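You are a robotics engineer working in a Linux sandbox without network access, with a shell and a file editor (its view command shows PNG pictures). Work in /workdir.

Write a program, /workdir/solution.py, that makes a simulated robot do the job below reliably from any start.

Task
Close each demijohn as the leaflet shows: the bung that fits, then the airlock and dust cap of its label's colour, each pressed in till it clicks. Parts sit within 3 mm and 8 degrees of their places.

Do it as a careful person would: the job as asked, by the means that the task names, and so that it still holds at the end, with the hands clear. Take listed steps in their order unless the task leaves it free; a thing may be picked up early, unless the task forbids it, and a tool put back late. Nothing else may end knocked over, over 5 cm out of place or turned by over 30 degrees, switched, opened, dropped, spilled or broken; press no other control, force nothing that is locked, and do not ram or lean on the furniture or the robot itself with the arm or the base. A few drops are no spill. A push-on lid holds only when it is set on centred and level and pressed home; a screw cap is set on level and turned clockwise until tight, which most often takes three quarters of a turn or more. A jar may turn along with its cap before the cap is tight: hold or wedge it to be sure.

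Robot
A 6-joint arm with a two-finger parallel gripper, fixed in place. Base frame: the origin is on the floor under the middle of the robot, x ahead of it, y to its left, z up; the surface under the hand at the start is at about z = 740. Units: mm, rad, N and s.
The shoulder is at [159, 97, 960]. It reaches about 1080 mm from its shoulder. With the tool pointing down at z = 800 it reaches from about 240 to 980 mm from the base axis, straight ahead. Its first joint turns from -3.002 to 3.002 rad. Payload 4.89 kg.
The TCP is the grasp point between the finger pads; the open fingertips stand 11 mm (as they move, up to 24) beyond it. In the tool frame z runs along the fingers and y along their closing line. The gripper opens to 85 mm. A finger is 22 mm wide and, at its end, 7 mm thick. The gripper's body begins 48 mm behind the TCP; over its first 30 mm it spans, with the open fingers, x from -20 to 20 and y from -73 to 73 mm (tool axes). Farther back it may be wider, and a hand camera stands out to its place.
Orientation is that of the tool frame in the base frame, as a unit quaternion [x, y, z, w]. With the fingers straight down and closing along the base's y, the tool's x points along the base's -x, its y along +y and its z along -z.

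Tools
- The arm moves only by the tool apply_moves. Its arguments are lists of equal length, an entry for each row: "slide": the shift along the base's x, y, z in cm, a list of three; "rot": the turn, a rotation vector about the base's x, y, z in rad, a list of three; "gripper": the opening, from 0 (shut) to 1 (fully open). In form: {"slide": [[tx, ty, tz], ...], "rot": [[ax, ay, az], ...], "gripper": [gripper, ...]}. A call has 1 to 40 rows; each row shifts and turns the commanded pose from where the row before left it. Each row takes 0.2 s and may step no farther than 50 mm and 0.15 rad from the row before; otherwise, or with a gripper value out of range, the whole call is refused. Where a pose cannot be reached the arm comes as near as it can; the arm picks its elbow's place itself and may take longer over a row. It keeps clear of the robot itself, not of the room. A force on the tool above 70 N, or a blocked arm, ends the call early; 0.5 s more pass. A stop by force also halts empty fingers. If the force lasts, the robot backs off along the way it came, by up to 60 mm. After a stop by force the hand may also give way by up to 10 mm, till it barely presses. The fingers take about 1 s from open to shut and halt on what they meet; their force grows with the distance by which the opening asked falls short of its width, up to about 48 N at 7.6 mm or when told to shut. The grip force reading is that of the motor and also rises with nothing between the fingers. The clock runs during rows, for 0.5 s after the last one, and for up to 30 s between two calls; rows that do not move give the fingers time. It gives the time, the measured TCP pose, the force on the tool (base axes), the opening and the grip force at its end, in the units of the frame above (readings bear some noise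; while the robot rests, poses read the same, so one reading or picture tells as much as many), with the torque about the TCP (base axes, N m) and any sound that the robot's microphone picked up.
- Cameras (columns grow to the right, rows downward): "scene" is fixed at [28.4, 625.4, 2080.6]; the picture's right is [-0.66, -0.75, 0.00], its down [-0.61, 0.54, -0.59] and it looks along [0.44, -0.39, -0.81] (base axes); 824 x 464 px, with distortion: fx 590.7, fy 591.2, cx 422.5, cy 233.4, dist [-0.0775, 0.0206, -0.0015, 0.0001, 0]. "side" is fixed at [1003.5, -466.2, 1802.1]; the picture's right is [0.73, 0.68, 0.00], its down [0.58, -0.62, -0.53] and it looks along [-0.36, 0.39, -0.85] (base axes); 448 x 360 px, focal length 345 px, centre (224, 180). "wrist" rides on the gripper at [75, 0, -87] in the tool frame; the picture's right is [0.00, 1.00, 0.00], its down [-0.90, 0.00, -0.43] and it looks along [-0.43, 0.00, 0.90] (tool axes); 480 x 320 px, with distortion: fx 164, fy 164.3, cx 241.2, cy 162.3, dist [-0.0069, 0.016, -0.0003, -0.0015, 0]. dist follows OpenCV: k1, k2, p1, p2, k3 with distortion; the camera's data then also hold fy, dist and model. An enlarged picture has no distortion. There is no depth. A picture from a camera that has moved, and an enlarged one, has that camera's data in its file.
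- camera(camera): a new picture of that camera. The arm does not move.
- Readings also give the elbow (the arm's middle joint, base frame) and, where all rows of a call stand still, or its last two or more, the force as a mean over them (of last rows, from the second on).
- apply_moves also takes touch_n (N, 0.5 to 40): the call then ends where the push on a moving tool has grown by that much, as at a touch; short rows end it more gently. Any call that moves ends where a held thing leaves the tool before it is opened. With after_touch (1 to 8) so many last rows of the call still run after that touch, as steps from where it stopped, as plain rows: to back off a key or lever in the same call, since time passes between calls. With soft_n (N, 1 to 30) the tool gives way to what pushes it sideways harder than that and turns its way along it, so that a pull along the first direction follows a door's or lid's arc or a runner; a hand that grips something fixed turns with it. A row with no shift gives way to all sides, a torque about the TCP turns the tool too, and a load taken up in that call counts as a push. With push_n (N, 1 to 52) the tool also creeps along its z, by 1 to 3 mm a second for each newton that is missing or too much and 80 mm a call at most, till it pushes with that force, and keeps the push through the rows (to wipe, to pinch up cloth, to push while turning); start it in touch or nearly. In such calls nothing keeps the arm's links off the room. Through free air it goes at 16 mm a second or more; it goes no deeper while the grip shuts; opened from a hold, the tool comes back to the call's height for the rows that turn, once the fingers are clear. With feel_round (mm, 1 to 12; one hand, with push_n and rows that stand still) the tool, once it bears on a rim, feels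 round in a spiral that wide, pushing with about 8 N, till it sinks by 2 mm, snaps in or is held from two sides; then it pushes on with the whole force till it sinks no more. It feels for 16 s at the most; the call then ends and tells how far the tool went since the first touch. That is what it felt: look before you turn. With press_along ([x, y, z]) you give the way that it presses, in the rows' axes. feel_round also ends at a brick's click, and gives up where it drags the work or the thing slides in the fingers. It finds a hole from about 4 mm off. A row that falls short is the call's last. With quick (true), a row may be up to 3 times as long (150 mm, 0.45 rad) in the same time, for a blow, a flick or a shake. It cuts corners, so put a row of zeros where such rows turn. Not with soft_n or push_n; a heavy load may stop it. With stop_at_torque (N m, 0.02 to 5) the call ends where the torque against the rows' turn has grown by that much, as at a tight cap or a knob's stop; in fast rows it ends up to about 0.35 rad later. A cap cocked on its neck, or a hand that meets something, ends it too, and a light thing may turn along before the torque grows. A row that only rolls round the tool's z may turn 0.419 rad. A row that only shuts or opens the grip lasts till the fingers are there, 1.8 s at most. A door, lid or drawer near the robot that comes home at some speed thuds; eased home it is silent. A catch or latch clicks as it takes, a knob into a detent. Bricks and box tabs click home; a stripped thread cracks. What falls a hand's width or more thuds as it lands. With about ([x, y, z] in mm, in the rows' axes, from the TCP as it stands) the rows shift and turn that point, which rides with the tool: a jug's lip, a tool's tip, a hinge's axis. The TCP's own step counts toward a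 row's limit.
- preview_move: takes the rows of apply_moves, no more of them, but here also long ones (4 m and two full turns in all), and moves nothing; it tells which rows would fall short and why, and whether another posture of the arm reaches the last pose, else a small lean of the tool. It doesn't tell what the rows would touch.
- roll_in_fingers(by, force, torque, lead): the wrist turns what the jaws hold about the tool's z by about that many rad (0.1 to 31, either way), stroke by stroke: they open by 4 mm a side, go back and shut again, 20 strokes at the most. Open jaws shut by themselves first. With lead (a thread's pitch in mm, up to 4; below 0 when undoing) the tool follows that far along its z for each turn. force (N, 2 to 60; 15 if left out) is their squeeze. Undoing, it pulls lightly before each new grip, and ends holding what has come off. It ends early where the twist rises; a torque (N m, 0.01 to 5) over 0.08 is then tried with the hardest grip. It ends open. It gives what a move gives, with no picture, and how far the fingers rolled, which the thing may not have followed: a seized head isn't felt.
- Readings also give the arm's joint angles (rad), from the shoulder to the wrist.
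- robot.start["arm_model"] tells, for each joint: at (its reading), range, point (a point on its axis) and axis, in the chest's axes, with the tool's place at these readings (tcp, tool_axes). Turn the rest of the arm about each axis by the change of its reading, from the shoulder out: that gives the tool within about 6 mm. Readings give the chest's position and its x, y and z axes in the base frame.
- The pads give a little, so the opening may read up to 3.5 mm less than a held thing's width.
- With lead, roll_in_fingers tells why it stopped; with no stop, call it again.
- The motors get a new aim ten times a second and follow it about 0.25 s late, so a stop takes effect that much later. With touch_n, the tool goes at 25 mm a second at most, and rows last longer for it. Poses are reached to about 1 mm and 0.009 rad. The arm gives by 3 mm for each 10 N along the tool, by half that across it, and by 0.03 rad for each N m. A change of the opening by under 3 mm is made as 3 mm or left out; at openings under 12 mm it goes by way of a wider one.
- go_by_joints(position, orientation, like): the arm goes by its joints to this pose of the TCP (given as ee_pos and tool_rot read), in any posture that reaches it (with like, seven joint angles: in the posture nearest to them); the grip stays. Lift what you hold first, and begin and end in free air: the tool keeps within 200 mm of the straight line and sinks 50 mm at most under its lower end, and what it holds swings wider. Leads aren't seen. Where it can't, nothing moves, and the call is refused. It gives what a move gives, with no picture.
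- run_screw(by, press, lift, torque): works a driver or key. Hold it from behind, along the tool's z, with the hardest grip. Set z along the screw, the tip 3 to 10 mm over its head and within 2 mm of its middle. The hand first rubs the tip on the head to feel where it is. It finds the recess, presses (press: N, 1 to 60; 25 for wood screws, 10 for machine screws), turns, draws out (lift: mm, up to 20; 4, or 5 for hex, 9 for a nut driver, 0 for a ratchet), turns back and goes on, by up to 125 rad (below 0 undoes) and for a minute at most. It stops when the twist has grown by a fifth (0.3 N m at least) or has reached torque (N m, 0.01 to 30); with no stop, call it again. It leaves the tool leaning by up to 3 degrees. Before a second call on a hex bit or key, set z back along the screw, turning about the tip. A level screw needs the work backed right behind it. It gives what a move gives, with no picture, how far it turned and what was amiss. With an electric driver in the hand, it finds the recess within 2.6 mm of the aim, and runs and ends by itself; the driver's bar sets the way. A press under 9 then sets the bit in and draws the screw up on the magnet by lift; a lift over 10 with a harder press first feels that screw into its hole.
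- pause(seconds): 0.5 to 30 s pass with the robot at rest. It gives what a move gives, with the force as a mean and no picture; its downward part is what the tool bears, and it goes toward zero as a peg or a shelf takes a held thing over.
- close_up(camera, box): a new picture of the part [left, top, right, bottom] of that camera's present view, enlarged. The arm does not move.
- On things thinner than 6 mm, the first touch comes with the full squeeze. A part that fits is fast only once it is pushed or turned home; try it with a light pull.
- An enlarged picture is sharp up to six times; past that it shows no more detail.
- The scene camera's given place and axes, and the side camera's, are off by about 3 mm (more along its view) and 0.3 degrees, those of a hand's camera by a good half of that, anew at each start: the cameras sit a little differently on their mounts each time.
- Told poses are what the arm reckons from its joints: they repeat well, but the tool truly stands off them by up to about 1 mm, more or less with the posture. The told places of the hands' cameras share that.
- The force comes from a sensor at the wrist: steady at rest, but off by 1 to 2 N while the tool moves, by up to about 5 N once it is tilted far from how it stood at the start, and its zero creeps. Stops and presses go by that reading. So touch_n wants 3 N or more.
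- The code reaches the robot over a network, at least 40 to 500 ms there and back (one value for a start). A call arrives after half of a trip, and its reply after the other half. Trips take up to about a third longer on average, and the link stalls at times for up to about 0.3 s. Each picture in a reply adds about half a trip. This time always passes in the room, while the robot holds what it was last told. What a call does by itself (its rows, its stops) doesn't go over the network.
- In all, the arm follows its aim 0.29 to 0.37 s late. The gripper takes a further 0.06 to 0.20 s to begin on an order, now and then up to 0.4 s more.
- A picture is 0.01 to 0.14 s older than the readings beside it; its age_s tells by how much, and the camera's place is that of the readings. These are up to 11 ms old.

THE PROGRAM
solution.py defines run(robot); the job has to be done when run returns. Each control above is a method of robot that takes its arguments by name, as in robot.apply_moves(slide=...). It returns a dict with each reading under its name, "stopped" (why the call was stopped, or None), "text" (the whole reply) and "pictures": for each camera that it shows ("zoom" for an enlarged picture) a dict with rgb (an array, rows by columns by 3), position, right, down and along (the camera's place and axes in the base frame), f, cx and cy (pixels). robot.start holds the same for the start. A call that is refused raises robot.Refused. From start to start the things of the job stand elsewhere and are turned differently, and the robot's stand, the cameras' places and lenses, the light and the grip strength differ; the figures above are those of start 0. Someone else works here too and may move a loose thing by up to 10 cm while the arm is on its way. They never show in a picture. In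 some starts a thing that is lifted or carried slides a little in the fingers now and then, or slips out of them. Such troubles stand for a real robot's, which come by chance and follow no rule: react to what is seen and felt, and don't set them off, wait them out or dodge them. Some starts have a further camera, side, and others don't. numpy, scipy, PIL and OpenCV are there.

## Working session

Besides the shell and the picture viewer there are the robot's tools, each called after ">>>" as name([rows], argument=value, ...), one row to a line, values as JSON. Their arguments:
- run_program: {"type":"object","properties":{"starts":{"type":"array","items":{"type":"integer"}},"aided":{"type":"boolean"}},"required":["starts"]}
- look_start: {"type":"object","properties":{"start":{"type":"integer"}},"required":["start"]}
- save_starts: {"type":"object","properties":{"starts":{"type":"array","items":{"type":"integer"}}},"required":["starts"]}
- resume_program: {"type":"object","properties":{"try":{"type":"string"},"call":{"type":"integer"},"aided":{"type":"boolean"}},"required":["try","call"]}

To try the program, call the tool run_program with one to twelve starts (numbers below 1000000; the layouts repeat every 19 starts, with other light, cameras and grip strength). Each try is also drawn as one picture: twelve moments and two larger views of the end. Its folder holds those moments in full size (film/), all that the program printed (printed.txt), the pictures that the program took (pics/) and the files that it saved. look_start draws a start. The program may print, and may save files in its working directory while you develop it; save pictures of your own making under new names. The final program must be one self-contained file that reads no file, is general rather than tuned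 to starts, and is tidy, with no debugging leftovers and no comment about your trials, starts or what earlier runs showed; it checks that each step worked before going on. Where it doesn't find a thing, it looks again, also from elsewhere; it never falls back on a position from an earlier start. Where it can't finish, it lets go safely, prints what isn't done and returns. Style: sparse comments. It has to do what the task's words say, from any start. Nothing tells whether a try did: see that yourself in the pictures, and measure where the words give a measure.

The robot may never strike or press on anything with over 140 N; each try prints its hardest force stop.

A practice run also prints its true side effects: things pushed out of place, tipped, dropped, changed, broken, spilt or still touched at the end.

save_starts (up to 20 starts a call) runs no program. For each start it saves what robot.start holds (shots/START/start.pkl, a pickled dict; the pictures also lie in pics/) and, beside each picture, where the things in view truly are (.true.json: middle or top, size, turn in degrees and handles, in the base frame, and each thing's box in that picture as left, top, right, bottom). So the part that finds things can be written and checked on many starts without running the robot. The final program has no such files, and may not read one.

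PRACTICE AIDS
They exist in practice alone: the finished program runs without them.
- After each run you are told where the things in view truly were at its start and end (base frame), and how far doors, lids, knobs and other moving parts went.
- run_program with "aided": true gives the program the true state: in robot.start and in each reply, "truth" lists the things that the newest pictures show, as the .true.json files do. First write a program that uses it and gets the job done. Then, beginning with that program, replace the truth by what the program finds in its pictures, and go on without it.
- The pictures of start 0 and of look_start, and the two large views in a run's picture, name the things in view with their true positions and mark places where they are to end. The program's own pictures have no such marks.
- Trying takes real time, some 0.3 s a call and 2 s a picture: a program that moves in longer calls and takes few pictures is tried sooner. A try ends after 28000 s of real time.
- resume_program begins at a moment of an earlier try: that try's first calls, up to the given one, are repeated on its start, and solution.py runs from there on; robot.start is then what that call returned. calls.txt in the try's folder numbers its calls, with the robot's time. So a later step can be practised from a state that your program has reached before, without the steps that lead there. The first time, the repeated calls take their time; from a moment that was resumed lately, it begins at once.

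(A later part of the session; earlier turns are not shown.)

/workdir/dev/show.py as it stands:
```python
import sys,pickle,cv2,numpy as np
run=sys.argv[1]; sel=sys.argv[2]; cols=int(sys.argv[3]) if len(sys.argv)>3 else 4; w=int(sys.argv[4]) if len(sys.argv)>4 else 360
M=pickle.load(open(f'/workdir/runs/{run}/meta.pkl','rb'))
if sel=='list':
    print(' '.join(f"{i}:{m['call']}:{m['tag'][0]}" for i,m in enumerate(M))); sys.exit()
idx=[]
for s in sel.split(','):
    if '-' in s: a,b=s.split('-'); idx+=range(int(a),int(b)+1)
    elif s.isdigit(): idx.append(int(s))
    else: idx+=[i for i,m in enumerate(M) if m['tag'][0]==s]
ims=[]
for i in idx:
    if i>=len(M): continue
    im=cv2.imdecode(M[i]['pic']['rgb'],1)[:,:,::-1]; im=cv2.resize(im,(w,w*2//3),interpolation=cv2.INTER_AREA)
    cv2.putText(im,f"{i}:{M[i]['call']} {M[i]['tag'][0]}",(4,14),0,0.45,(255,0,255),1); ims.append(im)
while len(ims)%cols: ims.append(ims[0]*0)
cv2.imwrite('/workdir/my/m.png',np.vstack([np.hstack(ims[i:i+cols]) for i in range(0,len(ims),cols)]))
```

>>> run_program(starts=[3,14], aided=true)

```text
start 3: the program ran to its end; ended at 1276 s after 470 calls; force stops 0; side effects: none; picture: runs/013_start3/film.png
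truly, at the start (base frame, mm): rubber bung middle [663.0, 319.0, 755.0], turned -75.0 degrees; cork bung middle [558.0, 337.0, 755.0], turned -177.0 degrees; silicone bung middle [591.0, 126.0, 755.0], turned -101.0 degrees; red airlock middle [878.0, -173.0, 756.0], turned -166.0 degrees; yellow airlock middle [733.0, -408.0, 756.0], turned -178.0 degrees; blue airlock middle [462.0, -308.0, 756.0], turned 86.0 degrees; red dust cap middle [516.0, 171.0, 747.0], turned 75.0 degrees; yellow dust cap middle [711.0, 450.0, 747.0], turned -21.0 degrees; blue dust cap middle [792.0, 283.0, 747.0], turned -41.0 degrees; airlock block middle [638.0, -293.0, 752.0], turned -94.0 degrees
truly, at the end (base frame, mm): rubber bung middle [695.0, 125.0, 936.0], turned -94.0 degrees; cork bung middle [695.0, 0.0, 936.0], turned 152.0 degrees; silicone bung middle [695.0, -125.0, 936.0], turned -131.0 degrees; red airlock middle [695.0, 125.0, 966.0], turned 80.0 degrees; yellow airlock middle [695.0, 0.0, 966.0], turned 79.0 degrees; blue airlock middle [695.0, -125.0, 966.0], turned -159.0 degrees; red dust cap middle [695.0, 125.0, 999.0], turned 74.0 degrees; yellow dust cap middle [695.0, 0.0, 999.0], turned -51.0 degrees; blue dust cap middle [396.0, 420.0, 747.0], turned -140.0 degrees; demijohn carrier middle [695.0, 0.0, 838.0], turned -90.0 degrees
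blue dust cap: the move was stopped (stopped in row 15: the held thing left the tool; the commanded pose is now the measured one)
blue dust cap: the move was stopped (stopped in row 8: the held thing left the tool; the commanded pose is now the measured one)
blue dust cap: the move was stopped (stopped in row 9: the held thing left the tool; the commanded pose is now the measured one)
blue dust cap: the move was stopped (stopped in row 19: the held thing left the tool; the commanded pose is now the measured one)
not done: blue dust cap
calls 470 pics 102 cpu 75

start 14: the program ran to its end; ended at 674 s after 292 calls; force stops 0; side effects: none; picture: runs/013_start14/film.png
truly, at the start (base frame, mm): rubber bung middle [544.0, -672.0, 755.0], turned -20.0 degrees; cork bung middle [672.0, -353.0, 755.0], turned -142.0 degrees; silicone bung middle [596.0, -225.0, 755.0], turned 50.0 degrees; red airlock middle [469.0, -903.0, 756.0], turned 162.0 degrees; yellow airlock middle [275.0, -557.0, 756.0], turned -45.0 degrees; blue airlock middle [150.0, -849.0, 756.0], turned -134.0 degrees; red dust cap middle [646.0, -559.0, 747.0], turned -126.0 degrees; yellow dust cap middle [345.0, -485.0, 747.0], turned -47.0 degrees; blue dust cap middle [433.0, -422.0, 747.0], turned -3.0 degrees
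truly, at the end (base frame, mm): rubber bung middle [544.0, -508.0, 936.0], turned 30.0 degrees; cork bung middle [456.0, -597.0, 936.0], turned 157.0 degrees; silicone bung middle [368.0, -685.0, 936.0], turned 44.0 degrees; red airlock middle [544.0, -508.0, 966.0], turned 40.0 degrees; yellow airlock middle [456.0, -597.0, 966.0], turned 20.0 degrees; blue airlock middle [368.0, -685.0, 966.0], turned 8.0 degrees; red dust cap middle [544.0, -508.0, 999.0], turned 64.0 degrees; yellow dust cap middle [456.0, -597.0, 999.0], turned -37.0 degrees; blue dust cap middle [368.0, -685.0, 999.0], turned -12.0 degrees; demijohn carrier middle [456.0, -597.0, 838.0], turned -135.0 degrees
all three demijohns are closed
calls 292 pics 59 cpu 52
```

```bash
cd /workdir; cut -c1-250 runs/013_start3/log.txt | sed -n 1,400p
```

```text
[8 p3 t22.0] calibrated [-0.4 -1.4  0. ] table 741.9 crate [694.7  -0.6 741.9] pitch [124.8 124.9]
[8 p3 t22.0] necks [array([ 693.5, -125.9,  937.9]), array([693.3,  -1. , 938.5]), array([696.1,  -0.2, 937.9]), array([696.1, 124.6, 937.5])] [18.3, 20.9, 23.700000000000003]
[11 p5 t28.2] accept rubber bung e0.56 f0.97 s0.00 [662.3 318.5 757. ] [0. 0. 1.] ERR [-0.7 -0.5  2. ] 0.0deg
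[12 p6 t28.2] accept cork bung e0.62 f0.96 s0.98 [557.1 337.3 756.8] [0. 0. 1.] ERR [-0.9  0.3  1.8] 0.0deg
[13 p7 t28.2] reject silicone bung e0.29 f0.94 s0.28 [257.4 209.9 756.5] [ 0.4 -0.9 -0. ] ERR [-333.6   83.9    1.5] 90.2deg
[14 p8 t28.2] reject red airlock e0.16 f0.69 s0.01 [511.6 163.9 757.9] [0.5 0.8 0. ] ERR [-366.4  336.9    1.9] 46.3deg
[14 p8 t28.2] accept red dust cap e0.58 f0.91 s0.00 [515.2 171.4 749.2] [0. 0. 1.] ERR [-0.8  0.4  2.2] 0.0deg
[15 p9 t28.2] reject yellow airlock e0.17 f0.65 s0.02 [714.1 447.3 758.3] [-1.   0.1  0. ] ERR [-18.9 855.3   2.3] 80.3deg
[15 p9 t28.2] accept yellow dust cap e0.67 f0.94 s0.01 [709.5 449.6 749.1] [0. 0. 1.] ERR [-1.5 -0.4  2.1] 0.0deg
[16 p10 t28.2] reject blue airlock e0.16 f0.61 s0.01 [790.7 284.7 758. ] [-1.  0.  0.] ERR [328.7 592.7   2. ] 178.7deg
[16 p10 t28.2] accept blue dust cap e0.68 f0.95 s0.00 [790.5 283.2 748.8] [0. 0. 1.] ERR [-1.5  0.2  1.8] 0.0deg
[21 p13 t51.5] reject silicone bung e0.25 f0.95 s0.85 [1260.9   -3.8  756.5] [-0.  1. -0.] ERR [ 669.9 -129.8    1.5] 90.4deg
[22 p14 t51.5] accept red airlock e0.51 f0.92 s0.00 [ 877.7 -172.6  757.4] [-0.2  1.   0. ] ERR [-0.3  0.4  1.4] 0.4deg
[25 p16 t61.1] accept silicone bung e0.67 f0.86 s0.01 [589.7 125.7 757.3] [0. 0. 1.] ERR [-1.3 -0.3  2.3] 0.0deg
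[28 p18 t65.7] accept yellow airlock e0.47 f0.89 s0.00 [ 731.9 -406.4  757.4] [-0.  1.  0.] ERR [-1.1  1.6  1.4] 0.4deg
[29 p19 t65.7] accept blue airlock e0.51 f0.94 s0.00 [ 461.5 -307.3  757.6] [-1.   0.1  0. ] ERR [-0.5  0.7  1.6] 179.9deg
[33 p22 t74.9] survey ['blue', 'yellow', 'red'] block (array([ 637.1, -292.7,  741.9]), array([-1. ,  0.1,  0. ])) leaflet (array([872.5, 344.2, 741.9]), array([-0.,  1.,  0.])) missing []
[35 p23 t88.2] bare [374.7 439.4 741.9] False
[38 p24 t99.8] bare [ 374.7 -500.6  741.9] True
[43 p24 t111.0] calibrated [-0.4 -1.4 -2.4] table 739.6 crate [694.7  -0.6 739.6] pitch [124.7 124.9]
[46 p25 t121.5] accept silicone bung e0.63 f0.89 s0.00 [590.2 125.4 754.7] [0. 0. 1.] ERR [-0.8 -0.6 -0.3] 0.0deg
[50 p25 t130.3] picked silicone bung straight True hold [ 2.8  0.  20.3] [-0.3  0.  -0.9] gap 25.9 12.1
[52 p26 t136.6] hold silicone bung ['e0.38 f0.75 s0.22', 'e0.40 f0.80 s0.12', 'e0.40 f0.73 s0.16', 'e0.40 f0.71 s0.18', 'e0.24 f0.87 s0.10', 'e0.12 f0.77 s0.11'] moved [-2.5  0.1  3.5] turned 0.0 gap 25.9 12.6 ERR [ 1.9 -1.2 -3.2] 0.5deg
[53 p27 t136.6] mouth off [-0.6  0.4  0.4]
[53 p27 t136.6] mouth e0.37 f0.87 s0.04 
[56 p27 t144.5] depth silicone bung 3.3 [-0.2 -0.3  2. ]
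[57 p27 t152.3] HEARD None STOP stopped in row 3: it sank and bears again, or is held from two sides; the commanded pose is now the measured one gap 28.0 at [690.4, -123.7, 961.0] F [0.7, -0.1, 3.7]
[57 p27 t152.3] felt 12.3 [ 0.4 -0.1  9. ] [  6.    0.9 -12.3]
[63 p27 t165.0] touch top [ 0.2 -0.6  0.8] [0.3 0.  1.6]
[69 p27 t173.9] HEARD snap STOP None gap 13.6 at [694.7, -126.2, 974.3] F [-6.9, 3.2, 42.5]
[69 p27 t173.9] pressed [ 694.7 -126.2  974.3] [-7.2  3.3 42.2] True
[69 p27 t173.9] top at [-0.1 -0.8 -0.6]
[74 p28 t186.4] accept rubber bung e0.59 f0.95 s0.00 [662.  317.5 754.8] [0. 0. 1.] ERR [-1.  -1.5 -0.2] 0.0deg
[78 p28 t195.2] picked rubber bung straight True hold [-1.1 -0.  18.2] [ 0.  0. -1.] gap 36.8 14.7
[80 p29 t200.6] hold rubber bung ['e0.43 f0.95 s0.00', 'e0.45 f0.99 s0.00', 'e0.45 f0.97 s0.00', 'e0.45 f0.97 s0.01', 'e0.29 f0.97 s0.07', 'e0.15 f0.94 s0.06'] moved [-1.6  0.   2.1] turned 0.0 gap 36.8 14.8 ERR [ 0.2 -0.3 -1.8] 0.2deg
[81 p30 t200.6] mouth off [ 0.1  0.4 -0.3]
[81 p30 t200.6] mouth e0.42 f0.84 s0.00 
[84 p30 t208.1] depth rubber bung 2.9 [0.1 1.  0.8]
[85 p30 t216.8] HEARD None STOP stopped in row 3: it sank and bears again, or is held from two sides; the commanded pose is now the measured one gap 39.7 at [692.6, 124.0, 957.7] F [-0.7, -0.2, 1.9]
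[85 p30 t216.8] felt 12.9 [-0.1  2.7  7.6] [ -1.2   1.8 -12.9]
[91 p30 t229.3] touch top [0.3 0.  0.9] [0.1 0.4 1. ]
[98 p30 t239.7] HEARD snap STOP None gap 14.1 at [695.0, 124.4, 974.4] F [-9.0, 0.4, 48.7]
[98 p30 t239.7] pressed [695.  124.4 974.4] [-8.9  0.6 48.6] True
[98 p30 t239.7] top at [ 0.3  0.1 -0.5]
[103 p31 t250.9] accept cork bung e0.50 f0.97 s1.00 [556.9 336.8 754.1] [0. 0. 1.] ERR [-1.1 -0.2 -0.9] 0.0deg
[107 p31 t259.9] picked cork bung straight True hold [ 0.7 -0.  18.2] [-0.  0. -1.] gap 34.4 30.7
[109 p32 t267.2] hold cork bung ['e0.44 f0.97 s1.00', 'e0.46 f0.96 s1.00', 'e0.40 f1.00 s1.00', 'e0.15 f0.98 s1.00', 'e0.17 f1.00 s0.97', 'e0.07 f1.00 s1.00'] moved [0.1 0.3 0.1] turned 0.0 gap 34.4 31.0 ERR [-0.2  0.  -1.5] 0.6deg
[110 p33 t267.2] mouth off [-0.3  0.5  0.1]
[110 p33 t267.2] mouth e0.42 f0.73 s0.00 
[113 p33 t274.7] depth cork bung 2.3 [-0.3 -0.1  0.7]
[114 p33 t280.6] HEARD None STOP stopped in row 3: it sank and bears again, or is held from two sides; the commanded pose is now the measured one gap 34.4 at [694.4, -0.7, 958.3] F [0.8, -0.4, 1.1]
[114 p33 t280.6] felt 10.7 [-2.5  1.4  8.4] [ -3.1   1.4 -10.7]
[120 p33 t292.7] touch top [0.2 0.  0.7] [ 0.5 -0.4  1.2]
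[124 p33 t298.6] HEARD snap STOP None gap 13.1 at [694.8, -0.9, 974.4] F [-3.4, 0.7, 27.3]
[124 p33 t298.6] pressed [694.8  -0.9 974.4] [-4.5  0.  27.8] True
[124 p33 t298.6] top at [ 0.1 -0.3 -0.5]
[130 p34 t314.4] accept blue airlock e0.61 f0.91 s0.00 [ 462.2 -307.4  755.1] [-1.   0.1  0. ] ERR [ 0.2  0.6 -0.9] 179.9deg
[134 p34 t323.5] picked blue airlock straight True hold [12.7 -0.  21.8] [-0.9  0.  -0.5] gap 31.2 54.3
[136 p35 t332.5] hold blue airlock ['e0.38 f0.99 s0.00', 'e0.40 f0.95 s0.00', 'e0.40 f0.97 s0.01', 'e0.40 f0.97 s0.00', 'e0.27 f0.96 s0.03', 'e0.39 f0.95 s0.00'] moved [-1.6  0.3  0.7] turned 0.0 gap 31.2 53.9 ERR [ 1.8 -0.6 -0.4] 1.7deg
[137 p36 t332.5] mouth off [-0.1  0.3  0.2]
[137 p36 t332.5] mouth e0.56 f0.95 s0.52 ERR [-0.3 -0.  -0.3] 0.0deg
[143 p36 t346.3] depth blue airlock 18.9 [-1.4  1.9 10.3]
[147 p36 t352.2] HEARD snap STOP None gap 31.2 at [682.4, -120.7, 986.1] F [-3.7, 1.3, 37.2]
[147 p36 t352.2] pressed [ 682.4 -120.7  986.1] [-3.4  1.7 36.8] True
[152 p37 t365.6] accept red airlock e0.49 f0.82 s0.00 [ 877.4 -174.3  754.6] [-0.2  1.   0. ] ERR [-0.6 -1.3 -1.4] 0.0deg
[156 p37 t374.6] picked red airlock straight True hold [16.1 -0.  15.8] [-1.   0.  -0.1] gap 31.2 54.2
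[158 p38 t382.8] hold red airlock ['e0.42 f0.88 s0.00', 'e0.43 f0.89 s0.00', 'e0.43 f0.82 s0.00', 'e0.43 f0.86 s0.00', 'e0.19 f0.84 s0.01', 'e0.19 f0.94 s0.10'] moved [-1.3  0.1  1.3] turned 0.0 gap 31.2 54.0 ERR [ 1.7 -0.3 -0.3] 0.2deg
[159 p39 t382.8] mouth off [1.2 0.5 0.2]
[159 p39 t382.8] mouth e0.60 f0.87 s0.00 ERR [ 0.9 -0.2 -0.2] 0.0deg
[163 p39 t391.5] depth red airlock -0.3 [-1.3 -2.1  3.6]
[164 p39 t398.3] HEARD None STOP stopped in row 3: it sank and bears again, or is held from two sides; the commanded pose is now the measured one gap 31.2 at [679.4, 125.0, 983.7] F [-1.1, -1.4, 5.0]
[164 p39 t398.3] felt 17.9 [-1.7 -2.   9.3] [  2.6  -2.  -17.9]
[167 p39 t402.7] HEARD snap STOP None gap 31.2 at [680.0, 124.8, 981.8] F [1.4, -2.6, 27.9]
[167 p39 t402.7] pressed [680.  124.8 981.8] [ 1.3 -2.6 27.8] True
[173 p40 t419.6] accept yellow airlock e0.45 f0.83 s0.00 [ 731.9 -408.4  754.6] [-0.  1.  0.] ERR [-1.1 -0.4 -1.4] 0.3deg
[177 p40 t428.7] picked yellow airlock straight True hold [14.4 -0.  18.5] [-0.9  0.  -0.3] gap 31.7 53.8
[179 p41 t436.6] hold yellow airlock ['e0.41 f0.85 s0.00', 'e0.41 f0.78 s0.00', 'e0.41 f0.83 s0.00', 'e0.41 f0.85 s0.00', 'e0.23 f0.76 s0.03', 'e0.24 f0.89 s0.12'] moved [-0.9  0.1  1.2] turned 0.0 gap 31.7 54.0 ERR [ 0.9 -0.2 -0.9] 0.1deg
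[180 p42 t436.6] mouth off [0.5 0.6 0.1]
[180 p42 t436.6] mouth e0.50 f0.98 s0.00 ERR [ 0.2  0.  -0.3] 0.0deg
[184 p42 t445.3] depth yellow airlock 0.2 [-0.6 -1.6  3.7]
[185 p42 t451.5] HEARD snap STOP stopped in row 3: it sank and bears again, or is held from two sides; the commanded pose is now the measured one gap 31.7 at [681.7, 2.2, 984.7] F [-0.4, -0.6, 3.9]
[185 p42 t451.5] felt 20.1 [-1.  -1.4  8.8] [  4.   -1.2 -20.1]
[190 p43 t465.7] accept blue dust cap e0.73 f0.97 s0.00 [791.2 281.6 747.2] [0. 0. 1.] ERR [-0.8 -1.4  0.2] 0.0deg
[194 p43 t474.4] picked blue dust cap straight True hold [-0.5  0.  22. ] [ 0.3 -0.  -0.9] gap 37.6 30.7
[195 p43 t478.2] HEARD thud STOP stopped in row 15: the held thing left the tool; the commanded pose is now the measured one gap 31.7 at [805.7, 20.7, 1002.6] F [0.3, 1.3, 0.0]
>> blue dust cap: the move was stopped (stopped in row 15: the held thing left the tool; the commanded pose is now the measured one)
[196 p43 t479.9] SEARCH blue dust cap [ 805.7   20.8 1002.6]
[199 p43 t484.7] TRUE MOVE blue dust cap [792.0, 283.0, 747.0] [831.0, 61.0, 747.0] 180
[200 p45 t484.7] accept blue dust cap e0.69 f0.96 s0.00 [831.2  60.7 747. ] [0. 0. 1.] ERR [ 0.2 -0.3  0. ] 180.0deg
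[203 p46 t490.9] accept blue dust cap e0.68 f0.92 s0.00 [830.7  61.  747. ] [0. 0. 1.] ERR [-0.3 -0.   0. ] 180.0deg
[207 p46 t499.7] picked blue dust cap straight True hold [-1.3  0.  20.7] [ 0.3 -0.  -1. ] gap 37.1 25.7
[208 p46 t502.1] HEARD thud STOP stopped in row 8: the held thing left the tool; the commanded pose is now the measured one gap 32.0 at [793.1, -83.2, 1005.4] F [0.3, 0.6, -0.3]
>> blue dust cap: the move was stopped (stopped in row 8: the held thing left the tool; the commanded pose is now the measured one)
[209 p46 t503.8] SEARCH blue dust cap [ 793.1  -83.2 1005.3]
[212 p46 t508.6] TRUE MOVE blue dust cap [831.0, 61.0, 747.0] [803.0, -69.0, 747.0] 180
[213 p48 t508.6] accept blue dust cap e0.72 f0.97 s0.00 [802.4 -70.5 747.5] [0. 0. 1.] ERR [-0.6 -1.5  0.5] 180.0deg
[216 p49 t514.8] accept blue dust cap e0.72 f0.95 s0.00 [802.1 -69.8 747.4] [0. 0. 1.] ERR [-0.9 -0.8  0.4] 180.0deg
[220 p49 t523.8] picked blue dust cap straight True hold [-1.6 -0.  21.2] [ 0.4 -0.  -0.9] gap 38.1 31.0
[222 p50 t529.1] hold blue dust cap ['e0.66 f0.95 s0.00', 'e0.67 f0.94 s0.00'] moved [0.2 0.1 0.8] turned 0.0 gap 38.1 30.5 ERR [-1.   0.4  0.5] 179.7deg
[223 p51 t529.1] mouth off [-0.3  0.1 -1. ]
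[223 p51 t529.1] mouth e0.73 f0.67 s0.06 ERR [-0.5 -0.3 -1.4] 0.0deg
[226 p51 t535.7] depth blue dust cap -1.5 [0.7 0.2 0.9]
[227 p51 t553.2] felt -1.4 [0.4 0.5 8. ] [ 0.5 -0.7  1.4]
[230 p52 t558.1] hold blue dust cap ['e0.65 f0.93 s0.00', 'e0.65 f0.90 s0.00'] moved [ 0.1 -0.  -0.1] turned 0.0 gap 38.1 31.0 ERR [-0.7 -0.2  0.1] 178.8deg
[231 p53 t558.1] mouth off [-0.3  0.3 -0.9]
[231 p53 t558.1] mouth e0.74 f0.67 s0.07 ERR [-0.4 -0.1 -1.3] 0.0deg
[234 p53 t564.9] depth blue dust cap -1.9 [0.9 0.6 1.5]
[235 p53 t582.4] felt -1.8 [0.5 0.7 7.9] [ 0.1 -0.7  1.8]
[238 p54 t587.4] hold blue dust cap ['e0.65 f0.95 s0.00', 'e0.67 f0.95 s0.00'] moved [ 0.  -0.  -0.2] turned 0.0 gap 38.1 30.7 ERR [-0.5 -0.3  0.1] 179.7deg
[239 p55 t587.4] mouth off [-0.1 -0.  -0.8]
[239 p55 t587.4] mouth e0.71 f0.58 s0.06 ERR [-0.3 -0.4 -1.2] 0.0deg
[242 p55 t593.8] depth blue dust cap -1.5 [0.5 0.7 1.2]
[243 p55 t611.3] felt -1.4 [0.3 0.6 8.2] [0.4 0.4 1.4]
[246 p56 t616.3] hold blue dust cap ['e0.66 f0.94 s0.00', 'e0.66 f0.91 s0.00'] moved [ 0.  -0.2 -0.2] turned 0.0 gap 38.1 31.0 ERR [-0.9 -0.3  0.5] 179.8deg
[247 p57 t616.3] mouth off [-0.2 -0.1 -0.8]
[247 p57 t616.3] mouth e0.73 f0.75 s0.06 ERR [-0.3 -0.4 -1.2] 0.0deg
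[250 p57 t622.9] depth blue dust cap -1.9 [0.5 0.4 1.6]
[251 p57 t640.4] felt -1.8 [0.5 0.6 8.2] [-0.2  0.3  1.8]
[252 p57 t642.0] put down blue dust cap
[254 p58 t650.5] hold blue dust cap ['e0.63 f0.95 s0.00', 'e0.63 f0.95 s0.00'] moved [-0.5  0.  -0.1] turned 0.0 gap 36.5 24.3 ERR [-0.8 -1.1  0.2] 179.2deg
[260 p59 t662.5] accept blue dust cap e0.69 f0.95 s0.00 [395.1 420.  746.3] [0. 0. 1.] ERR [-0.9 -1.  -0.7] 180.0deg
[264 p59 t671.3] picked blue dust cap straight True hold [ 0.   0.  18.3] [ 0. -0. -1.] gap 36.5 22.7
[265 p59 t674.1] HEARD thud STOP stopped in row 9: the held thing left the tool; the commanded pose is now the measured one gap 32.0 at [657.1, 324.6, 945.9] F [0.2, 0.6, 0.8]
>> blue dust cap: the move was stopped (stopped in row 9: the held thing left the tool; the commanded pose is now the measured one)
[266 p59 t675.8] SEARCH blue dust cap [657.1 324.7 945.9]
[269 p59 t681.0] TRUE MOVE blue dust cap [396.0, 421.0, 747.0] [636.0, 380.0, 747.0] 180
[270 p61 t681.0] accept blue dust cap e0.72 f0.94 s0.00 [636.  379.4 747.3] [0. 0. 1.] ERR [ 0.  -0.6  0.3] 180.0deg
[273 p62 t687.3] accept blue dust cap e0.68 f0.92 s0.00 [635.3 379.3 746.6] [0. 0. 1.] ERR [-0.7 -0.7 -0.4] 180.0deg
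[277 p62 t696.7] picked blue dust cap straight True hold [ 0.5 -0.  17.5] [-0.  0. -1.] gap 37.1 26.0
[279 p63 t703.8] hold blue dust cap ['e0.60 f0.97 s0.00', 'e0.65 f0.99 s0.00'] moved [-1.2  0.2  1.1] turned 0.0 gap 37.1 25.5 ERR [ 0.9 -0.1 -1.4] 179.9deg
[280 p64 t703.8] mouth off [ 0.4 -0.1 -1.4]
[280 p64 t703.8] mouth e0.71 f0.59 s0.00 ERR [ 0.2 -0.5 -1.9] 0.0deg
[283 p64 t710.5] depth blue dust cap -0.7 [ 0.7 -0.2  2.2]
[284 p64 t728.0] felt -0.7 [0.5 0.4 9. ] [0.  0.1 0.7]
[287 p65 t733.0] hold blue dust cap ['e0.59 f0.98 s0.01', 'e0.64 f0.96 s0.00'] moved [-0.4  0.2  0.3] turned 0.0 gap 37.1 25.5 ERR [ 0.9 -0.2 -1.9] 179.8deg
[288 p66 t733.0] mouth off [ 0.4  0.  -1.6]
[288 p66 t733.0] mouth e0.70 f0.67 s0.00 ERR [ 0.2 -0.4 -2. ] 0.0deg
[294 p66 t744.0] depth blue dust cap -0.5 [1.1 0.3 2.4]
[295 p66 t761.5] felt -0.4 [0.7 0.3 9. ] [ 0.  -0.3  0.4]
[298 p67 t766.5] hold blue dust cap ['e0.60 f1.00 s0.01', 'e0.65 f0.98 s0.00'] moved [ 0.3 -0.3  0. ] turned 0.0 gap 37.1 25.2 ERR [ 0.2 -0.9 -1.5] 179.8deg
[299 p68 t766.5] mouth off [ 0.1  0.1 -1.4]
[299 p68 t766.5] mouth e0.69 f0.56 s0.00 ERR [-0.  -0.3 -1.8] 0.0deg
[304 p68 t776.0] depth blue dust cap -0.1 [0.7 0.7 2.3]
[305 p68 t793.4] felt -0.0 [0.4 0.5 9.2] [ 0.6 -0.2  0. ]
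[308 p69 t798.5] hold blue dust cap ['e0.59 f0.99 s0.00', 'e0.65 f0.99 s0.00'] moved [-0.   0.1  0.2] turned 0.0 gap 37.1 25.6 ERR [ 0.8 -0.7 -1.5] 179.9deg
[309 p70 t798.5] mouth off [ 0.2 -0.  -1.5]
[309 p70 t798.5] mouth e0.70 f0.59 s0.00 ERR [ 0.  -0.4 -2. ] 0.0deg
[312 p70 t805.2] depth blue dust cap -0.2 [0.5 0.4 1.9]
[313 p70 t822.7] felt -0.2 [0.6 0.5 9.2] [0.9 0.4 0.2]
[314 p70 t824.6] put down blue dust cap
[316 p71 t833.0] hold blue dust cap ['e0.59 f0.98 s0.01', 'e0.64 f0.98 s0.00'] moved [ 0.3 -0.5 -0.3] turned 0.0 gap 37.1 25.6 ERR [ 0.4 -0.7 -1.1] 179.7deg
[322 p72 t844.6] accept blue dust cap e0.68 f0.94 s0.00 [393.9 418.8 746.2] [0. 0. 1.] ERR [-0.1 -1.2 -0.8] 180.0deg
[326 p72 t854.1] picked blue dust cap straight True hold [ 0.3 -0.  17.8] [-0.  0. -1.] gap 37.6 27.4
[328 p73 t862.9] hold blue dust cap ['e0.56 f0.98 s0.00', 'e0.65 f1.00 s0.01'] moved [-0.1  0.3 -0.3] turned 3.1 gap 37.6 27.4 ERR [ 0.  -0.5 -0.7] 176.3deg
[330 p74 t866.8] hold blue dust cap ['e0.64 f0.97 s0.00', 'e0.64 f0.99 s0.01'] moved [-0.3  0.2  0.4] turned 0.0 gap 37.6 27.0 ERR [ 0.3 -0.5 -1.2] 179.1deg
[331 p75 t866.8] mouth off [ 0.4 -0.1 -1.3]
[331 p75 t866.8] mouth e0.70 f0.61 s0.00 ERR [ 0.2 -0.4 -1.7] 0.0deg
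[334 p75 t873.3] depth blue dust cap -1.0 [ 1.  -0.3  2.5]
[335 p75 t890.7] felt -1.0 [0.6 0.2 9.3] [-0.2  0.1  1. ]
[339 p76 t897.2] hold blue dust cap ['e0.56 f0.97 s0.01', 'e0.63 f0.98 s0.00'] moved [ 0.1  0.2 -0.4] turned 1.8 gap 37.6 27.6 ERR [-0.3 -0.3 -0.7] 178.3deg
[340 p77 t897.2] mouth off [ 0.4  0.2 -1.2]
[340 p77 t897.2] mouth e0.71 f0.53 s0.00 ERR [ 0.2 -0.1 -1.7] 0.0deg
[343 p77 t903.9] depth blue dust cap -1.2 [0.5 0.4 2.3]
[344 p77 t921.4] felt -1.2 [0.7 0.2 9.4] [0.2 0.5 1.2]
[347 p78 t926.4] hold blue dust cap ['e0.63 f0.99 s0.00', 'e0.63 f0.98 s0.00'] moved [ 0.3 -0.2  0.3] turned 0.0 gap 37.6 27.6 ERR [ 0.1 -0.  -0.4] 177.9deg
[348 p79 t926.4] mouth off [ 0.3 -0.  -1.4]
[348 p79 t926.4] mouth e0.68 f0.61 s0.00 ERR [ 0.1 -0.4 -1.8] 0.0deg
[351 p79 t933.1] depth blue dust cap -1.2 [ 0.3 -0.2  2.8]
[352 p79 t950.7] felt -1.1 [0.3 0.1 9.4] [0.6 0.1 1.1]
[355 p80 t955.8] hold blue dust cap ['e0.57 f0.98 s0.00', 'e0.61 f0.98 s0.00'] moved [-0.8 -0.5  0.6] turned 0.0 gap 37.6 27.8 ERR [ 0.4 -1.3 -1.8] 178.8deg
[356 p81 t955.8] mouth off [ 0.3 -0.3 -1.3]
[356 p81 t955.8] mouth e0.68 f0.57 s0.00 ERR [ 0.1 -0.7 -1.8] 0.0deg
[359 p81 t962.7] depth blue dust cap -1.5 [0.9 0.2 2.6]
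[360 p81 t980.1] felt -1.4 [ 0.4 -0.1  9.5] [ 0.8 -0.2  1.4]
[361 p81 t981.8] put down blue dust cap
[364 p82 t992.3] hold blue dust cap ['e0.55 f0.98 s0.02', 'e0.63 f0.96 s0.00'] moved [ 0.2 -0.1  2.1] turned 0.0 gap 36.8 24.2 ERR [ 0.4  0.2 -2.1] 179.9deg
[370 p83 t1003.6] accept blue dust cap e0.68 f0.94 s0.00 [394.  418.4 746.5] [0. 0. 1.] ERR [-0.  -0.6 -0.5] 180.0deg
[374 p83 t1012.7] picked blue dust cap straight True hold [ 0.4 -0.  17.9] [-0. -0. -1.] gap 36.8 21.2
[375 p83 t1017.5] HEARD thud STOP stopped in row 19: the held thing left the tool; the commanded pose is now the measured one gap 32.0 at [788.9, 51.8, 1155.8] F [0.2, 0.0, 1.2]
>> blue dust cap: the move was stopped (stopped in row 19: the held thing left the tool; the commanded pose is now the measured one)
[376 p83 t1019.2] SEARCH blue dust cap [ 789.    51.8 1155.9]
[379 p83 t1024.3] TRUE MOVE blue dust cap [394.0, 419.0, 747.0] [813.0, 96.0, 747.0] 180
[380 p85 t1024.3] accept blue dust cap e0.69 f0.94 s0.00 [813.   94.6 746.8] [0. 0. 1.] ERR [ 0.  -1.4 -0.2] 180.0deg
[383 p86 t1034.7] accept blue dust cap e0.64 f0.91 s0.00 [812.1  94.8 746. ] [0. 0. 1.] ERR [-0.9 -1.2 -1. ] 180.0deg
[387 p86 t1043.9] picked blue dust cap straight True hold [-0.1 -0.  20.8] [-0.3  0.  -1. ] gap 37.1 25.5
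[389 p87 t1049.2] hold blue dust cap ['e0.59 f0.96 s0.00', 'e0.61 f0.95 s0.01'] moved [ 0.6  0.2 -0. ] turned 0.0 gap 37.1 25.2 ERR [-0.8 -0.5 -1.2] 179.9deg
[390 p88 t1049.2] mouth off [-0.1 -0.1 -1.2]
[390 p88 t1049.2] mouth e0.64 f0.61 s0.00 ERR [-0.3 -0.5 -1.6] 0.0deg
[393 p88 t1055.8] depth blue dust cap -0.5 [ 0.4 -0.7  2.8]
[394 p88 t1073.3] felt -0.4 [ 0.4 -0.1  9.8] [ 0.5 -0.4  0.4]
[397 p89 t1078.3] hold blue dust cap ['e0.49 f0.95 s0.01', 'e0.56 f0.95 s0.01'] moved [ 1.3 -0.3 -1.8] turned 0.0 gap 36.5 21.3 ERR [-0.  -1.4 -0.4] 177.0deg
[398 p90 t1078.3] mouth off [-0.1  0.3 -1.1]
[398 p90 t1078.3] mouth e0.66 f0.67 s0.00 ERR [-0.3 -0.1 -1.5] 0.0deg
[403 p90 t1088.0] depth blue dust cap -2.0 [ 0.6 -0.2  2.8]
[404 p90 t1105.5] felt -1.9 [ 0.5 -0.2  9.7] [ 0.2 -0.6  1.9]
[408 p91 t1111.9] hold blue dust cap ['e0.60 f0.98 s0.00', 'e0.61 f0.96 s0.01'] moved [-0.8  0.4  1.4] turned 0.0 gap 36.5 21.2 ERR [-0.2  0.2 -1.1] 179.3deg
[409 p92 t1111.9] mouth off [-0.2  0.2 -1.2]
[409 p92 t1111.9] mouth e0.66 f0.60 s0.00 ERR [-0.4 -0.1 -1.7] 0.0deg
[412 p92 t1118.5] depth blue dust cap -0.8 [0.  0.1 2.6]
[413 p92 t1136.0] felt -0.7 [0.2 0.1 9.6] [ 1.  -0.2  0.7]
[416 p93 t1141.0] hold blue dust cap ['e0.59 f0.98 s0.01', 'e0.60 f0.96 s0.00'] moved [-0.3  0.1  0.4] turned 0.0 gap 36.5 20.8 ERR [-0.8 -0.2 -0.8] 179.7deg
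[417 p94 t1141.0] mouth off [-0.2  0.2 -1.3]
[417 p94 t1141.0] mouth e0.67 f0.62 s0.00 ERR [-0.4 -0.2 -1.7] 0.0deg
[420 p94 t1147.7] depth blue dust cap -0.5 [ 0.5 -0.5  2.7]
[421 p94 t1165.2] felt -0.4 [0.1 0.1 9.4] [1.1 0.2 0.4]
[422 p94 t1166.9] put down blue dust cap
[424 p95 t1175.8] hold blue dust cap ['e0.56 f0.98 s0.01', 'e0.61 f0.96 s0.01'] moved [ 4.8 -0.5 -1.3] turned 0.0 gap 36.0 20.5 ERR [-0.3 -0.6 -0.4] 178.2deg
[430 p96 t1188.4] accept red dust cap e0.61 f0.91 s0.00 [515.  170.7 745.9] [0. 0. 1.] ERR [-1.  -0.3 -1.1] 0.0deg
[434 p96 t1197.2] picked red dust cap straight True hold [ 0.4  0.  17.4] [ 0. -0. -1.] gap 37.6 26.0
[436 p97 t1203.8] hold red dust cap ['e0.64 f0.97 s0.00', 'e0.64 f0.97 s0.00'] moved [-0.4  0.   0.9] turned 0.0 gap 37.6 26.2 ERR [-0.1 -0.1 -2.5] 0.2deg
[437 p98 t1203.8] mouth off [ 0.1  0.2 -0.8]
[437 p98 t1203.8] mouth e0.59 f0.60 s0.00 ERR [-0.2 -0.5 -1.2] 0.0deg
[440 p98 t1211.3] depth red dust cap 8.8 [ 0.8 -4.8  9.7]
[447 p98 t1225.9] touch top [-0.1  0.   1. ] [0.7 0.3 2.7]
[450 p98 t1230.3] HEARD snap STOP None gap 13.1 at [694.5, 123.7, 1029.4] F [-2.1, -0.1, 21.1]
[450 p98 t1230.3] pressed [ 694.5  123.7 1029.4] [-2.2 -0.2 20.9] True
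[450 p98 t1230.3] top at [-0.2 -0.6 -0.5]
[455 p99 t1240.9] accept yellow dust cap e0.60 f0.95 s0.00 [710.3 449.4 746.1] [0. 0. 1.] ERR [-0.7 -0.6 -0.9] 0.0deg
[459 p99 t1249.8] picked yellow dust cap straight True hold [-0.1  0.  18.1] [-0. -0. -1.] gap 37.6 26.0
[461 p100 t1255.7] hold yellow dust cap ['e0.60 f0.97 s0.01', 'e0.60 f0.97 s0.00'] moved [-0.6  0.3  1.1] turned 0.0 gap 37.6 26.2 ERR [ 0.1 -0.6 -1.5] 0.1deg
[462 p101 t1255.7] mouth off [-0.   0.3 -1.1]
[462 p101 t1255.7] mouth e0.65 f0.80 s0.00 ERR [-0.3 -0.3 -1.6] 0.0deg
[465 p101 t1262.4] depth yellow dust cap 1.0 [0.1 0.2 2.2]
[466 p101 t1267.1] HEARD snap STOP stopped in row 3: it sank and bears again, or is held from two sides; the commanded pose is now the measured one gap 37.6 at [694.4, -0.5, 1015.8] F [0.6, 0.8, 3.1]
[466 p101 t1267.1] felt 9.8 [0.2 0.6 9.2] [ 0.9  3.  -9.8]
>> not done: blue dust cap
>> calls 470 pics 102 cpu 75
```

```bash
cd /workdir; grep -E 'depth|felt|>>|reject|STOP [^N]' runs/013_start14/log.txt | cut -c1-250; grep -B1 feel_round runs/013_start14/texts.txt | cut -c1-900 | head -20
```

```text
[15 p8 t36.5] reject red airlock e0.19 f0.69 s0.02 [ 648.1 -554.9  752.1] [ 0.3 -0.9  0. ] ERR [179.1 348.1  -3.9] 142.6deg
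[24 p15 t50.4] reject blue airlock e0.16 f0.61 s0.01 [ 436.7 -419.9  751.7] [-0.5 -0.9  0. ] ERR [286.7 429.1  -4.3] 105.9deg
[67 p26 t166.6] reject silicone bung e0.03 f0.04 s0.02 [ 264.2 -186.6  754.8] [ 0.4  0.9 -0. ] ERR [-331.8   38.4   -0.2] 90.8deg
[84 p31 t205.6] depth silicone bung 2.9 [0.1 0.1 1.2]
[85 p31 t212.5] HEARD None STOP stopped in row 3: it sank and bears again, or is held from two sides; the commanded pose is now the measured one gap 28.4 at [368.8, -685.8, 959.5] F [-0.5, 0.8, 2.0]
[85 p31 t212.5] felt 13.6 [-0.1  0.6  7.2] [  0.   -4.3 -13.6]
[113 p34 t267.6] depth cork bung 2.5 [-0.1  3.5  1.2]
[114 p34 t272.8] HEARD None STOP stopped in row 3: it sank and bears again, or is held from two sides; the commanded pose is now the measured one gap 33.1 at [456.8, -597.0, 959.4] F [-0.7, 0.0, 1.2]
[114 p34 t272.8] felt 11.0 [-1.2  2.9  8.1] [ -1.2   3.1 -11. ]
[140 p37 t325.0] depth rubber bung 5.0 [0.8 1.  0. ]
[141 p37 t328.1] HEARD None STOP stopped in row 3: it sank and bears again, or is held from two sides; the commanded pose is now the measured one gap 38.0 at [548.3, -507.5, 960.8] F [0.0, 0.6, 1.9]
[141 p37 t328.1] felt 11.8 [0.3 2.6 6.5] [  0.9   0.8 -11.8]
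[169 p40 t386.2] depth blue airlock 0.5 [4.3 1.4 3.5]
[170 p40 t393.3] HEARD None STOP stopped in row 3: it sank and bears again, or is held from two sides; the commanded pose is now the measured one gap 31.9 at [365.3, -671.8, 989.7] F [3.3, 1.2, 4.4]
[170 p40 t393.3] felt 18.9 [3.3 1.5 9.7] [  3.2  -2.5 -18.9]
[190 p43 t438.7] depth yellow airlock 1.1 [2.3 2.7 3.9]
[191 p43 t443.9] HEARD None STOP stopped in row 3: it sank and bears again, or is held from two sides; the commanded pose is now the measured one gap 31.9 at [452.4, -585.4, 988.1] F [3.9, 1.0, 5.7]
[191 p43 t443.9] felt 18.6 [ 1.8  3.  10.4] [ -2.2   1.1 -18.6]
[210 p46 t485.4] depth red airlock 4.8 [1.5 2.7 0.5]
[211 p46 t505.4] felt 18.9 [ 3.4  1.9 10. ] [ -1.8   0.4 -18.9]
[230 p49 t545.8] depth blue dust cap 1.2 [0.8 0.9 0.6]
[231 p49 t550.6] HEARD None STOP stopped in row 3: it sank and bears again, or is held from two sides; the commanded pose is now the measured one gap 37.7 at [368.0, -686.8, 1017.7] F [0.3, 0.3, 3.4]
[231 p49 t550.6] felt 8.5 [0.1 0.8 7.7] [ 2.4 -0.4 -8.5]
[255 p52 t599.4] depth yellow dust cap 8.3 [3.1 2.8 7.5]
[269 p53 t627.5] reject red dust cap e0.08 f0.00 s0.00 [ 521.6 -276.2  747.4] [0. 0. 1.] ERR [-22.4 -69.2   0.4] 0.0deg
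[287 p58 t662.4] depth red dust cap 2.5 [0.2 0.6 0. ]
[288 p58 t665.8] HEARD snap STOP stopped in row 3: it sank and bears again, or is held from two sides; the commanded pose is now the measured one gap 38.0 at [544.6, -508.7, 1015.8] F [0.5, 0.9, 0.9]
[288 p58 t665.8] felt 10.9 [2.  0.6 7. ] [  2.7  -0.8 -10.9]
>> all three demijohns are closed
>> calls 292 pics 59 cpu 52
84 apply_moves {'touch_n': 12} (14, array([  0.,   0., -23.]), np.float64(22.9)) time: 205.6 | ee_pos: [368.1, -682.2, 970.3] | tool_rot: [0.765, 0.644, 0.001, -0.002] | force: [0.1, 0.1, 1.2] | ft_torque: [-0.13, 0.0, 0.03] | finger_gap: 28.4 | finger_force: 30.4 | joint angles: [-1.326, 0.644, 0.0, 1.15, 1.791, 1.571, 0.415] | stopped in row 10: the force on the tool changed by as much as was asked; the commanded pose now lies on the row's line, as far along as the tool got
85 apply_moves {'push_n': 12, 'feel_round': 4, 'press_along': [0, 0, -1]} (3, array([0., 0., 0.]), np.float64(22.9)) time: 212.5 | ee_pos: [368.8, -685.8, 959.5] | tool_rot: [0.765, 0.643, -0.001, 0.001] | force: [-0.5, 0.8, 2.0] | mean force: [-0.14, 0.62, 7.25] | ft_torque: [-0.15, -0.11, 0.03] | finger_gap: 28.4 | finger_force: 29.9 | joint angles: [-1.326, 0.656, 0.0, 1.159, 1.819, 1.573, 0.417] | the tool went since the first touch: [0.9, -3.9, -10.6] | stopped in row 3: it sank and bears again, or is held from two sides; the commanded pose is now the measured one
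--
113 apply_moves {'touch_n': 12} (14, array([  0.,   0., -23.]), np.float64(28.2)) time: 267.6 | ee_pos: [457.8, -599.8, 967.9] | tool_rot: [0.573, 0.82, 0.001, 0.0] | force: [-0.1, 3.5, 1.2] | ft_torque: [-0.07, -0.03, 0.03] | finger_gap: 33.1 | finger_force: 25.3 | joint angles: [-1.173, 0.572, 0.0, 1.274, 1.847, 1.569, 0.047] | stopped in row 9: the force on the tool changed by as much as was asked; the commanded pose now lies on the row's line, as far along as the tool got
114 apply_moves {'push_n': 12, 'feel_round': 4, 'press_along': [0, 0, -1]} (3, array([0., 0., 0.]), np.float64(28.2)) time: 272.8 | ee_pos: [456.8, -597.0, 959.4] | tool_rot: [0.577, 0.817, -0.004, 0.005] | force: [-0.7, 0.0, 1.2] | mean force: [-1.24, 2.91, 8.08] | ft_torque: [-0.05, -0.14, 0.01] | finger_gap: 33.1 | finger_force: 25.5 | joint angles: [-1.171, 0.565, 0.0, 1.312, 1.89, 1.573, 0.058] | the tool went since the first touch: [-1.0, 2.9, -8.7] | stopped in row 3: it sank and bears again, or is held from two sides; the commanded pose is now the measured one
--
140 apply_moves {'touch_n': 12} (14, array([  0.,   0., -23.]), np.float64(33.5)) time: 325.0 | ee_pos: [548.3, -507.7, 967.6] | tool_rot: [0.958, 0.252, -0.13, 0.035] | force: [0.8, 1.0, 0.0] | ft_torque: [-0.05, -0.03, 0.03] | finger_gap: 38.0 | finger_force: 25.2 | joint angles: [-0.904, 0.583, 0.0, 1.272, 1.815, 1.838, 1.728] | stopped in row 10: the force on the tool changed by as much as was asked; the commanded pose now lies on the row's line, as far along as the tool got
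141 apply_moves {'push_n': 12, 'feel_round': 4, 'press_along': [0, 0, -1]} (3, array([0., 0., 0.]), np.float64(33.5)) time: 328.1 | ee_pos: [548.3, -507.5, 960.8] | tool_rot: [0.959, 0.251, -0.129, 0.035] | force: [0.0, 0.6, 1.9] | mean force: [0.3, 2.62, 6.48] | ft_torque: [-0.07, -0.07, 0.03] | finger_gap: 38.0 | finger_force: 24.9 | joint angles: [-0.904, 0.588, 0.0, 1.281, 1.829, 1.838, 1.728] | the tool went since the first touch: [-0.2, 0.3, -6.7] | stopped in row 3: it sank and bears again, or is held from two sides; the commanded pose is now the measured one
--
169 apply_moves {'touch_n': 12} (17, array([  0.,   0., -28.]), 0.0) time: 386.2 | ee_pos: [363.0, -669.5, 1008.5] | tool_rot: [0.556, 0.664, -0.32, 0.384] | force: [4.3, 1.4, 3.5] | ft_torque: [0.2, 0.33, -0.45] | finger_gap: 31.9 | finger_force: 64.4 | joint angles: [-1.304, 0.499, 0.0, 1.904, 3.449, 1.649, 0.047] | stopped in row 9: the force on the tool changed by as much as was asked; the commanded pose now lies on the row's line, as far along as the tool got
170 apply_moves {'push_n': 12, 'feel_round': 4, 'press_along': [0, 0, -1]} (3, array([0., 0., 0.]), 0.0) time: 393.3 | ee_pos: [365.3, -671.8, 989.7] | tool_rot: [0.554, 0.658, -0.321, 0.396] | force: [3.3, 1.2, 4.4] | mean force: [3.34, 1.5, 9.7] | ft_torque: [0.23, 0.27, -0.37] | finger_gap: 31.9 | finger_force: 63.3 | joint angles: [-1.306, 0.548, 0.0, 1.911, 3.529, 1.637, 0.054] | the tool went since the first touch: [2.2, -2.5, -18.7] | stopped in row 3: it sank and bears again, or is held from two sides; the commanded pose is now the measured one
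--
190 apply_moves {'touch_n': 12} (17, array([  0.,   0., -28.]), 0.0) time: 438.7 | ee_pos: [454.4, -587.0, 1005.9] | tool_rot: [0.485, 0.691, -0.31, 0.436] | force: [2.3, 2.7, 3.9] | ft_torque: [0.33, 0.45, -0.48] | finger_gap: 31.9 | finger_force: 63.9 | joint angles: [-1.143, 0.497, 0.0, 2.004, 3.63, 1.651, 0.031] | stopped in row 8: the force on the tool changed by as much as was asked; the commanded pose now lies on the row's line, as far along as the tool got
191 apply_moves {'push_n': 12, 'feel_round': 4, 'press_along': [0, 0, -1]} (3, array([0., 0., 0.]), 0.0) time: 443.9 | ee_pos: [452.4, -585.4, 988.1] | tool_rot: [0.484, 0.686, -0.312, 0.445] | force: [3.9, 1.0, 5.7] | mean force: [1.83, 3.02, 10.4] | ft_torque: [0.39, 0.4, -0.47] | finger_gap: 31.9 | finger_force: 63.4 | joint angles: [-1.145, 0.541, 0.0, 2.019, 3.707, 1.646, 0.037] | the tool went since the first touch: [-1.9, 1.5, -17.8] | stopped in row 3: it sank and bears again, or is held from two sides; the commanded pose is now the measured one
--
210 apply_moves {'touch_n': 12} (17, array([  0.,   0., -28.]), 0.0) time: 485.4 | ee_pos: [539.8, -498.1, 1003.8] | tool_rot: [0.436, 0.749, -0.254, 0.429] | force: [1.5, 2.7, 0.5] | ft_torque: [0.2, 0.59, -0.55] | finger_gap: 31.6 | finger_force: 63.4 | joint angles: [-0.972, 0.433, 0.0, 2.035, 3.51, 1.648, 0.038] | stopped in row 9: the force on the tool changed by as much as was asked; the commanded pose now lies on the row's line, as far along as the tool got
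211 apply_moves {'push_n': 12, 'feel_round': 4, 'press_along': [0, 0, -1]} (3, array([0., 0., 0.]), 0.0) time: 505.4 | ee_pos: [535.9, -496.9, 988.8] | tool_rot: [0.413, 0.745, -0.243, 0.464] | force: [-2.5, 4.6, 11.5] | mean force: [3.36, 1.85, 10.0] | ft_torque: [0.25, 0.88, -0.62] | finger_gap: 31.6 | finger_force: 63.8 | joint angles: [-1.011, 0.483, 0.0, 2.075, 3.66, 1.55, 0.014] | the tool went since the first touch: [-3.3, 1.1, -0.8]
--
230 apply_moves {'touch_n': 12} (11, array([  0.,   0., -17.]), np.float64(31.8)) time: 545.8 | ee_pos: [365.3, -686.2, 1025.0] | tool_rot: [0.641, 0.767, 0.002, 0.002] | force: [0.8, 0.9, 0.6] | ft_torque: [-0.13, 0.1, 0.01] | finger_gap: 37.7 | finger_force: 30.3 | joint angles: [-1.333, 0.625, 0.0, 1.042, 1.669, 1.566, 0.059] | stopped in row 8: the force on the tool changed by as much as was asked; the commanded pose now lies on the row's line, as far along as the tool got
231 apply_moves {'push_n': 12, 'feel_round': 4, 'press_along': [0, 0, -1]} (3, array([0., 0., 0.]), np.float64(31.8)) time: 550.6 | ee_pos: [368.0, -686.8, 1017.7] | tool_rot: [0.641, 0.767, -0.002, 0.0] | force: [0.3, 0.3, 3.4] | mean force: [0.15, 0.75, 7.65] | ft_torque: [-0.03, 0.04, 0.02] | finger_gap: 37.7 | finger_force: 30.6 | joint angles: [-1.326, 0.63, 0.0, 1.052, 1.686, 1.574, 0.066] | the tool went since the first touch: [2.6, -0.2, -7.5] | stopped in row 3: it sank and bears again, or is held from two sides; the commanded pose is now the measured one
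```

```bash
cd /workdir
python3 dev/show.py 013_start3 43,45,46,48,49,50,59,62,63,71,96,26 3 480; grep -n 'accept silicone' runs/013_start14/log.txt | cut -c1-200
```

```text
4:[12 p6 t27.9] accept silicone bung e0.47 f0.64 s0.01 [ 264.5 -191.9  750.8] [0.3 1.  0. ] ERR [-331.5   33.1   -4.2] 90.0deg
29:[71 p28 t172.6] accept silicone bung e0.68 f0.74 s0.00 [ 594.9 -225.7  755.3] [0. 0. 1.] ERR [-1.1 -0.7  0.3] 0.0deg
30:[74 p29 t182.5] accept silicone bung e0.69 f0.93 s0.00 [ 596.4 -224.9  755.9] [0. 0. 1.] ERR [0.4 0.1 0.9] 0.0deg
```

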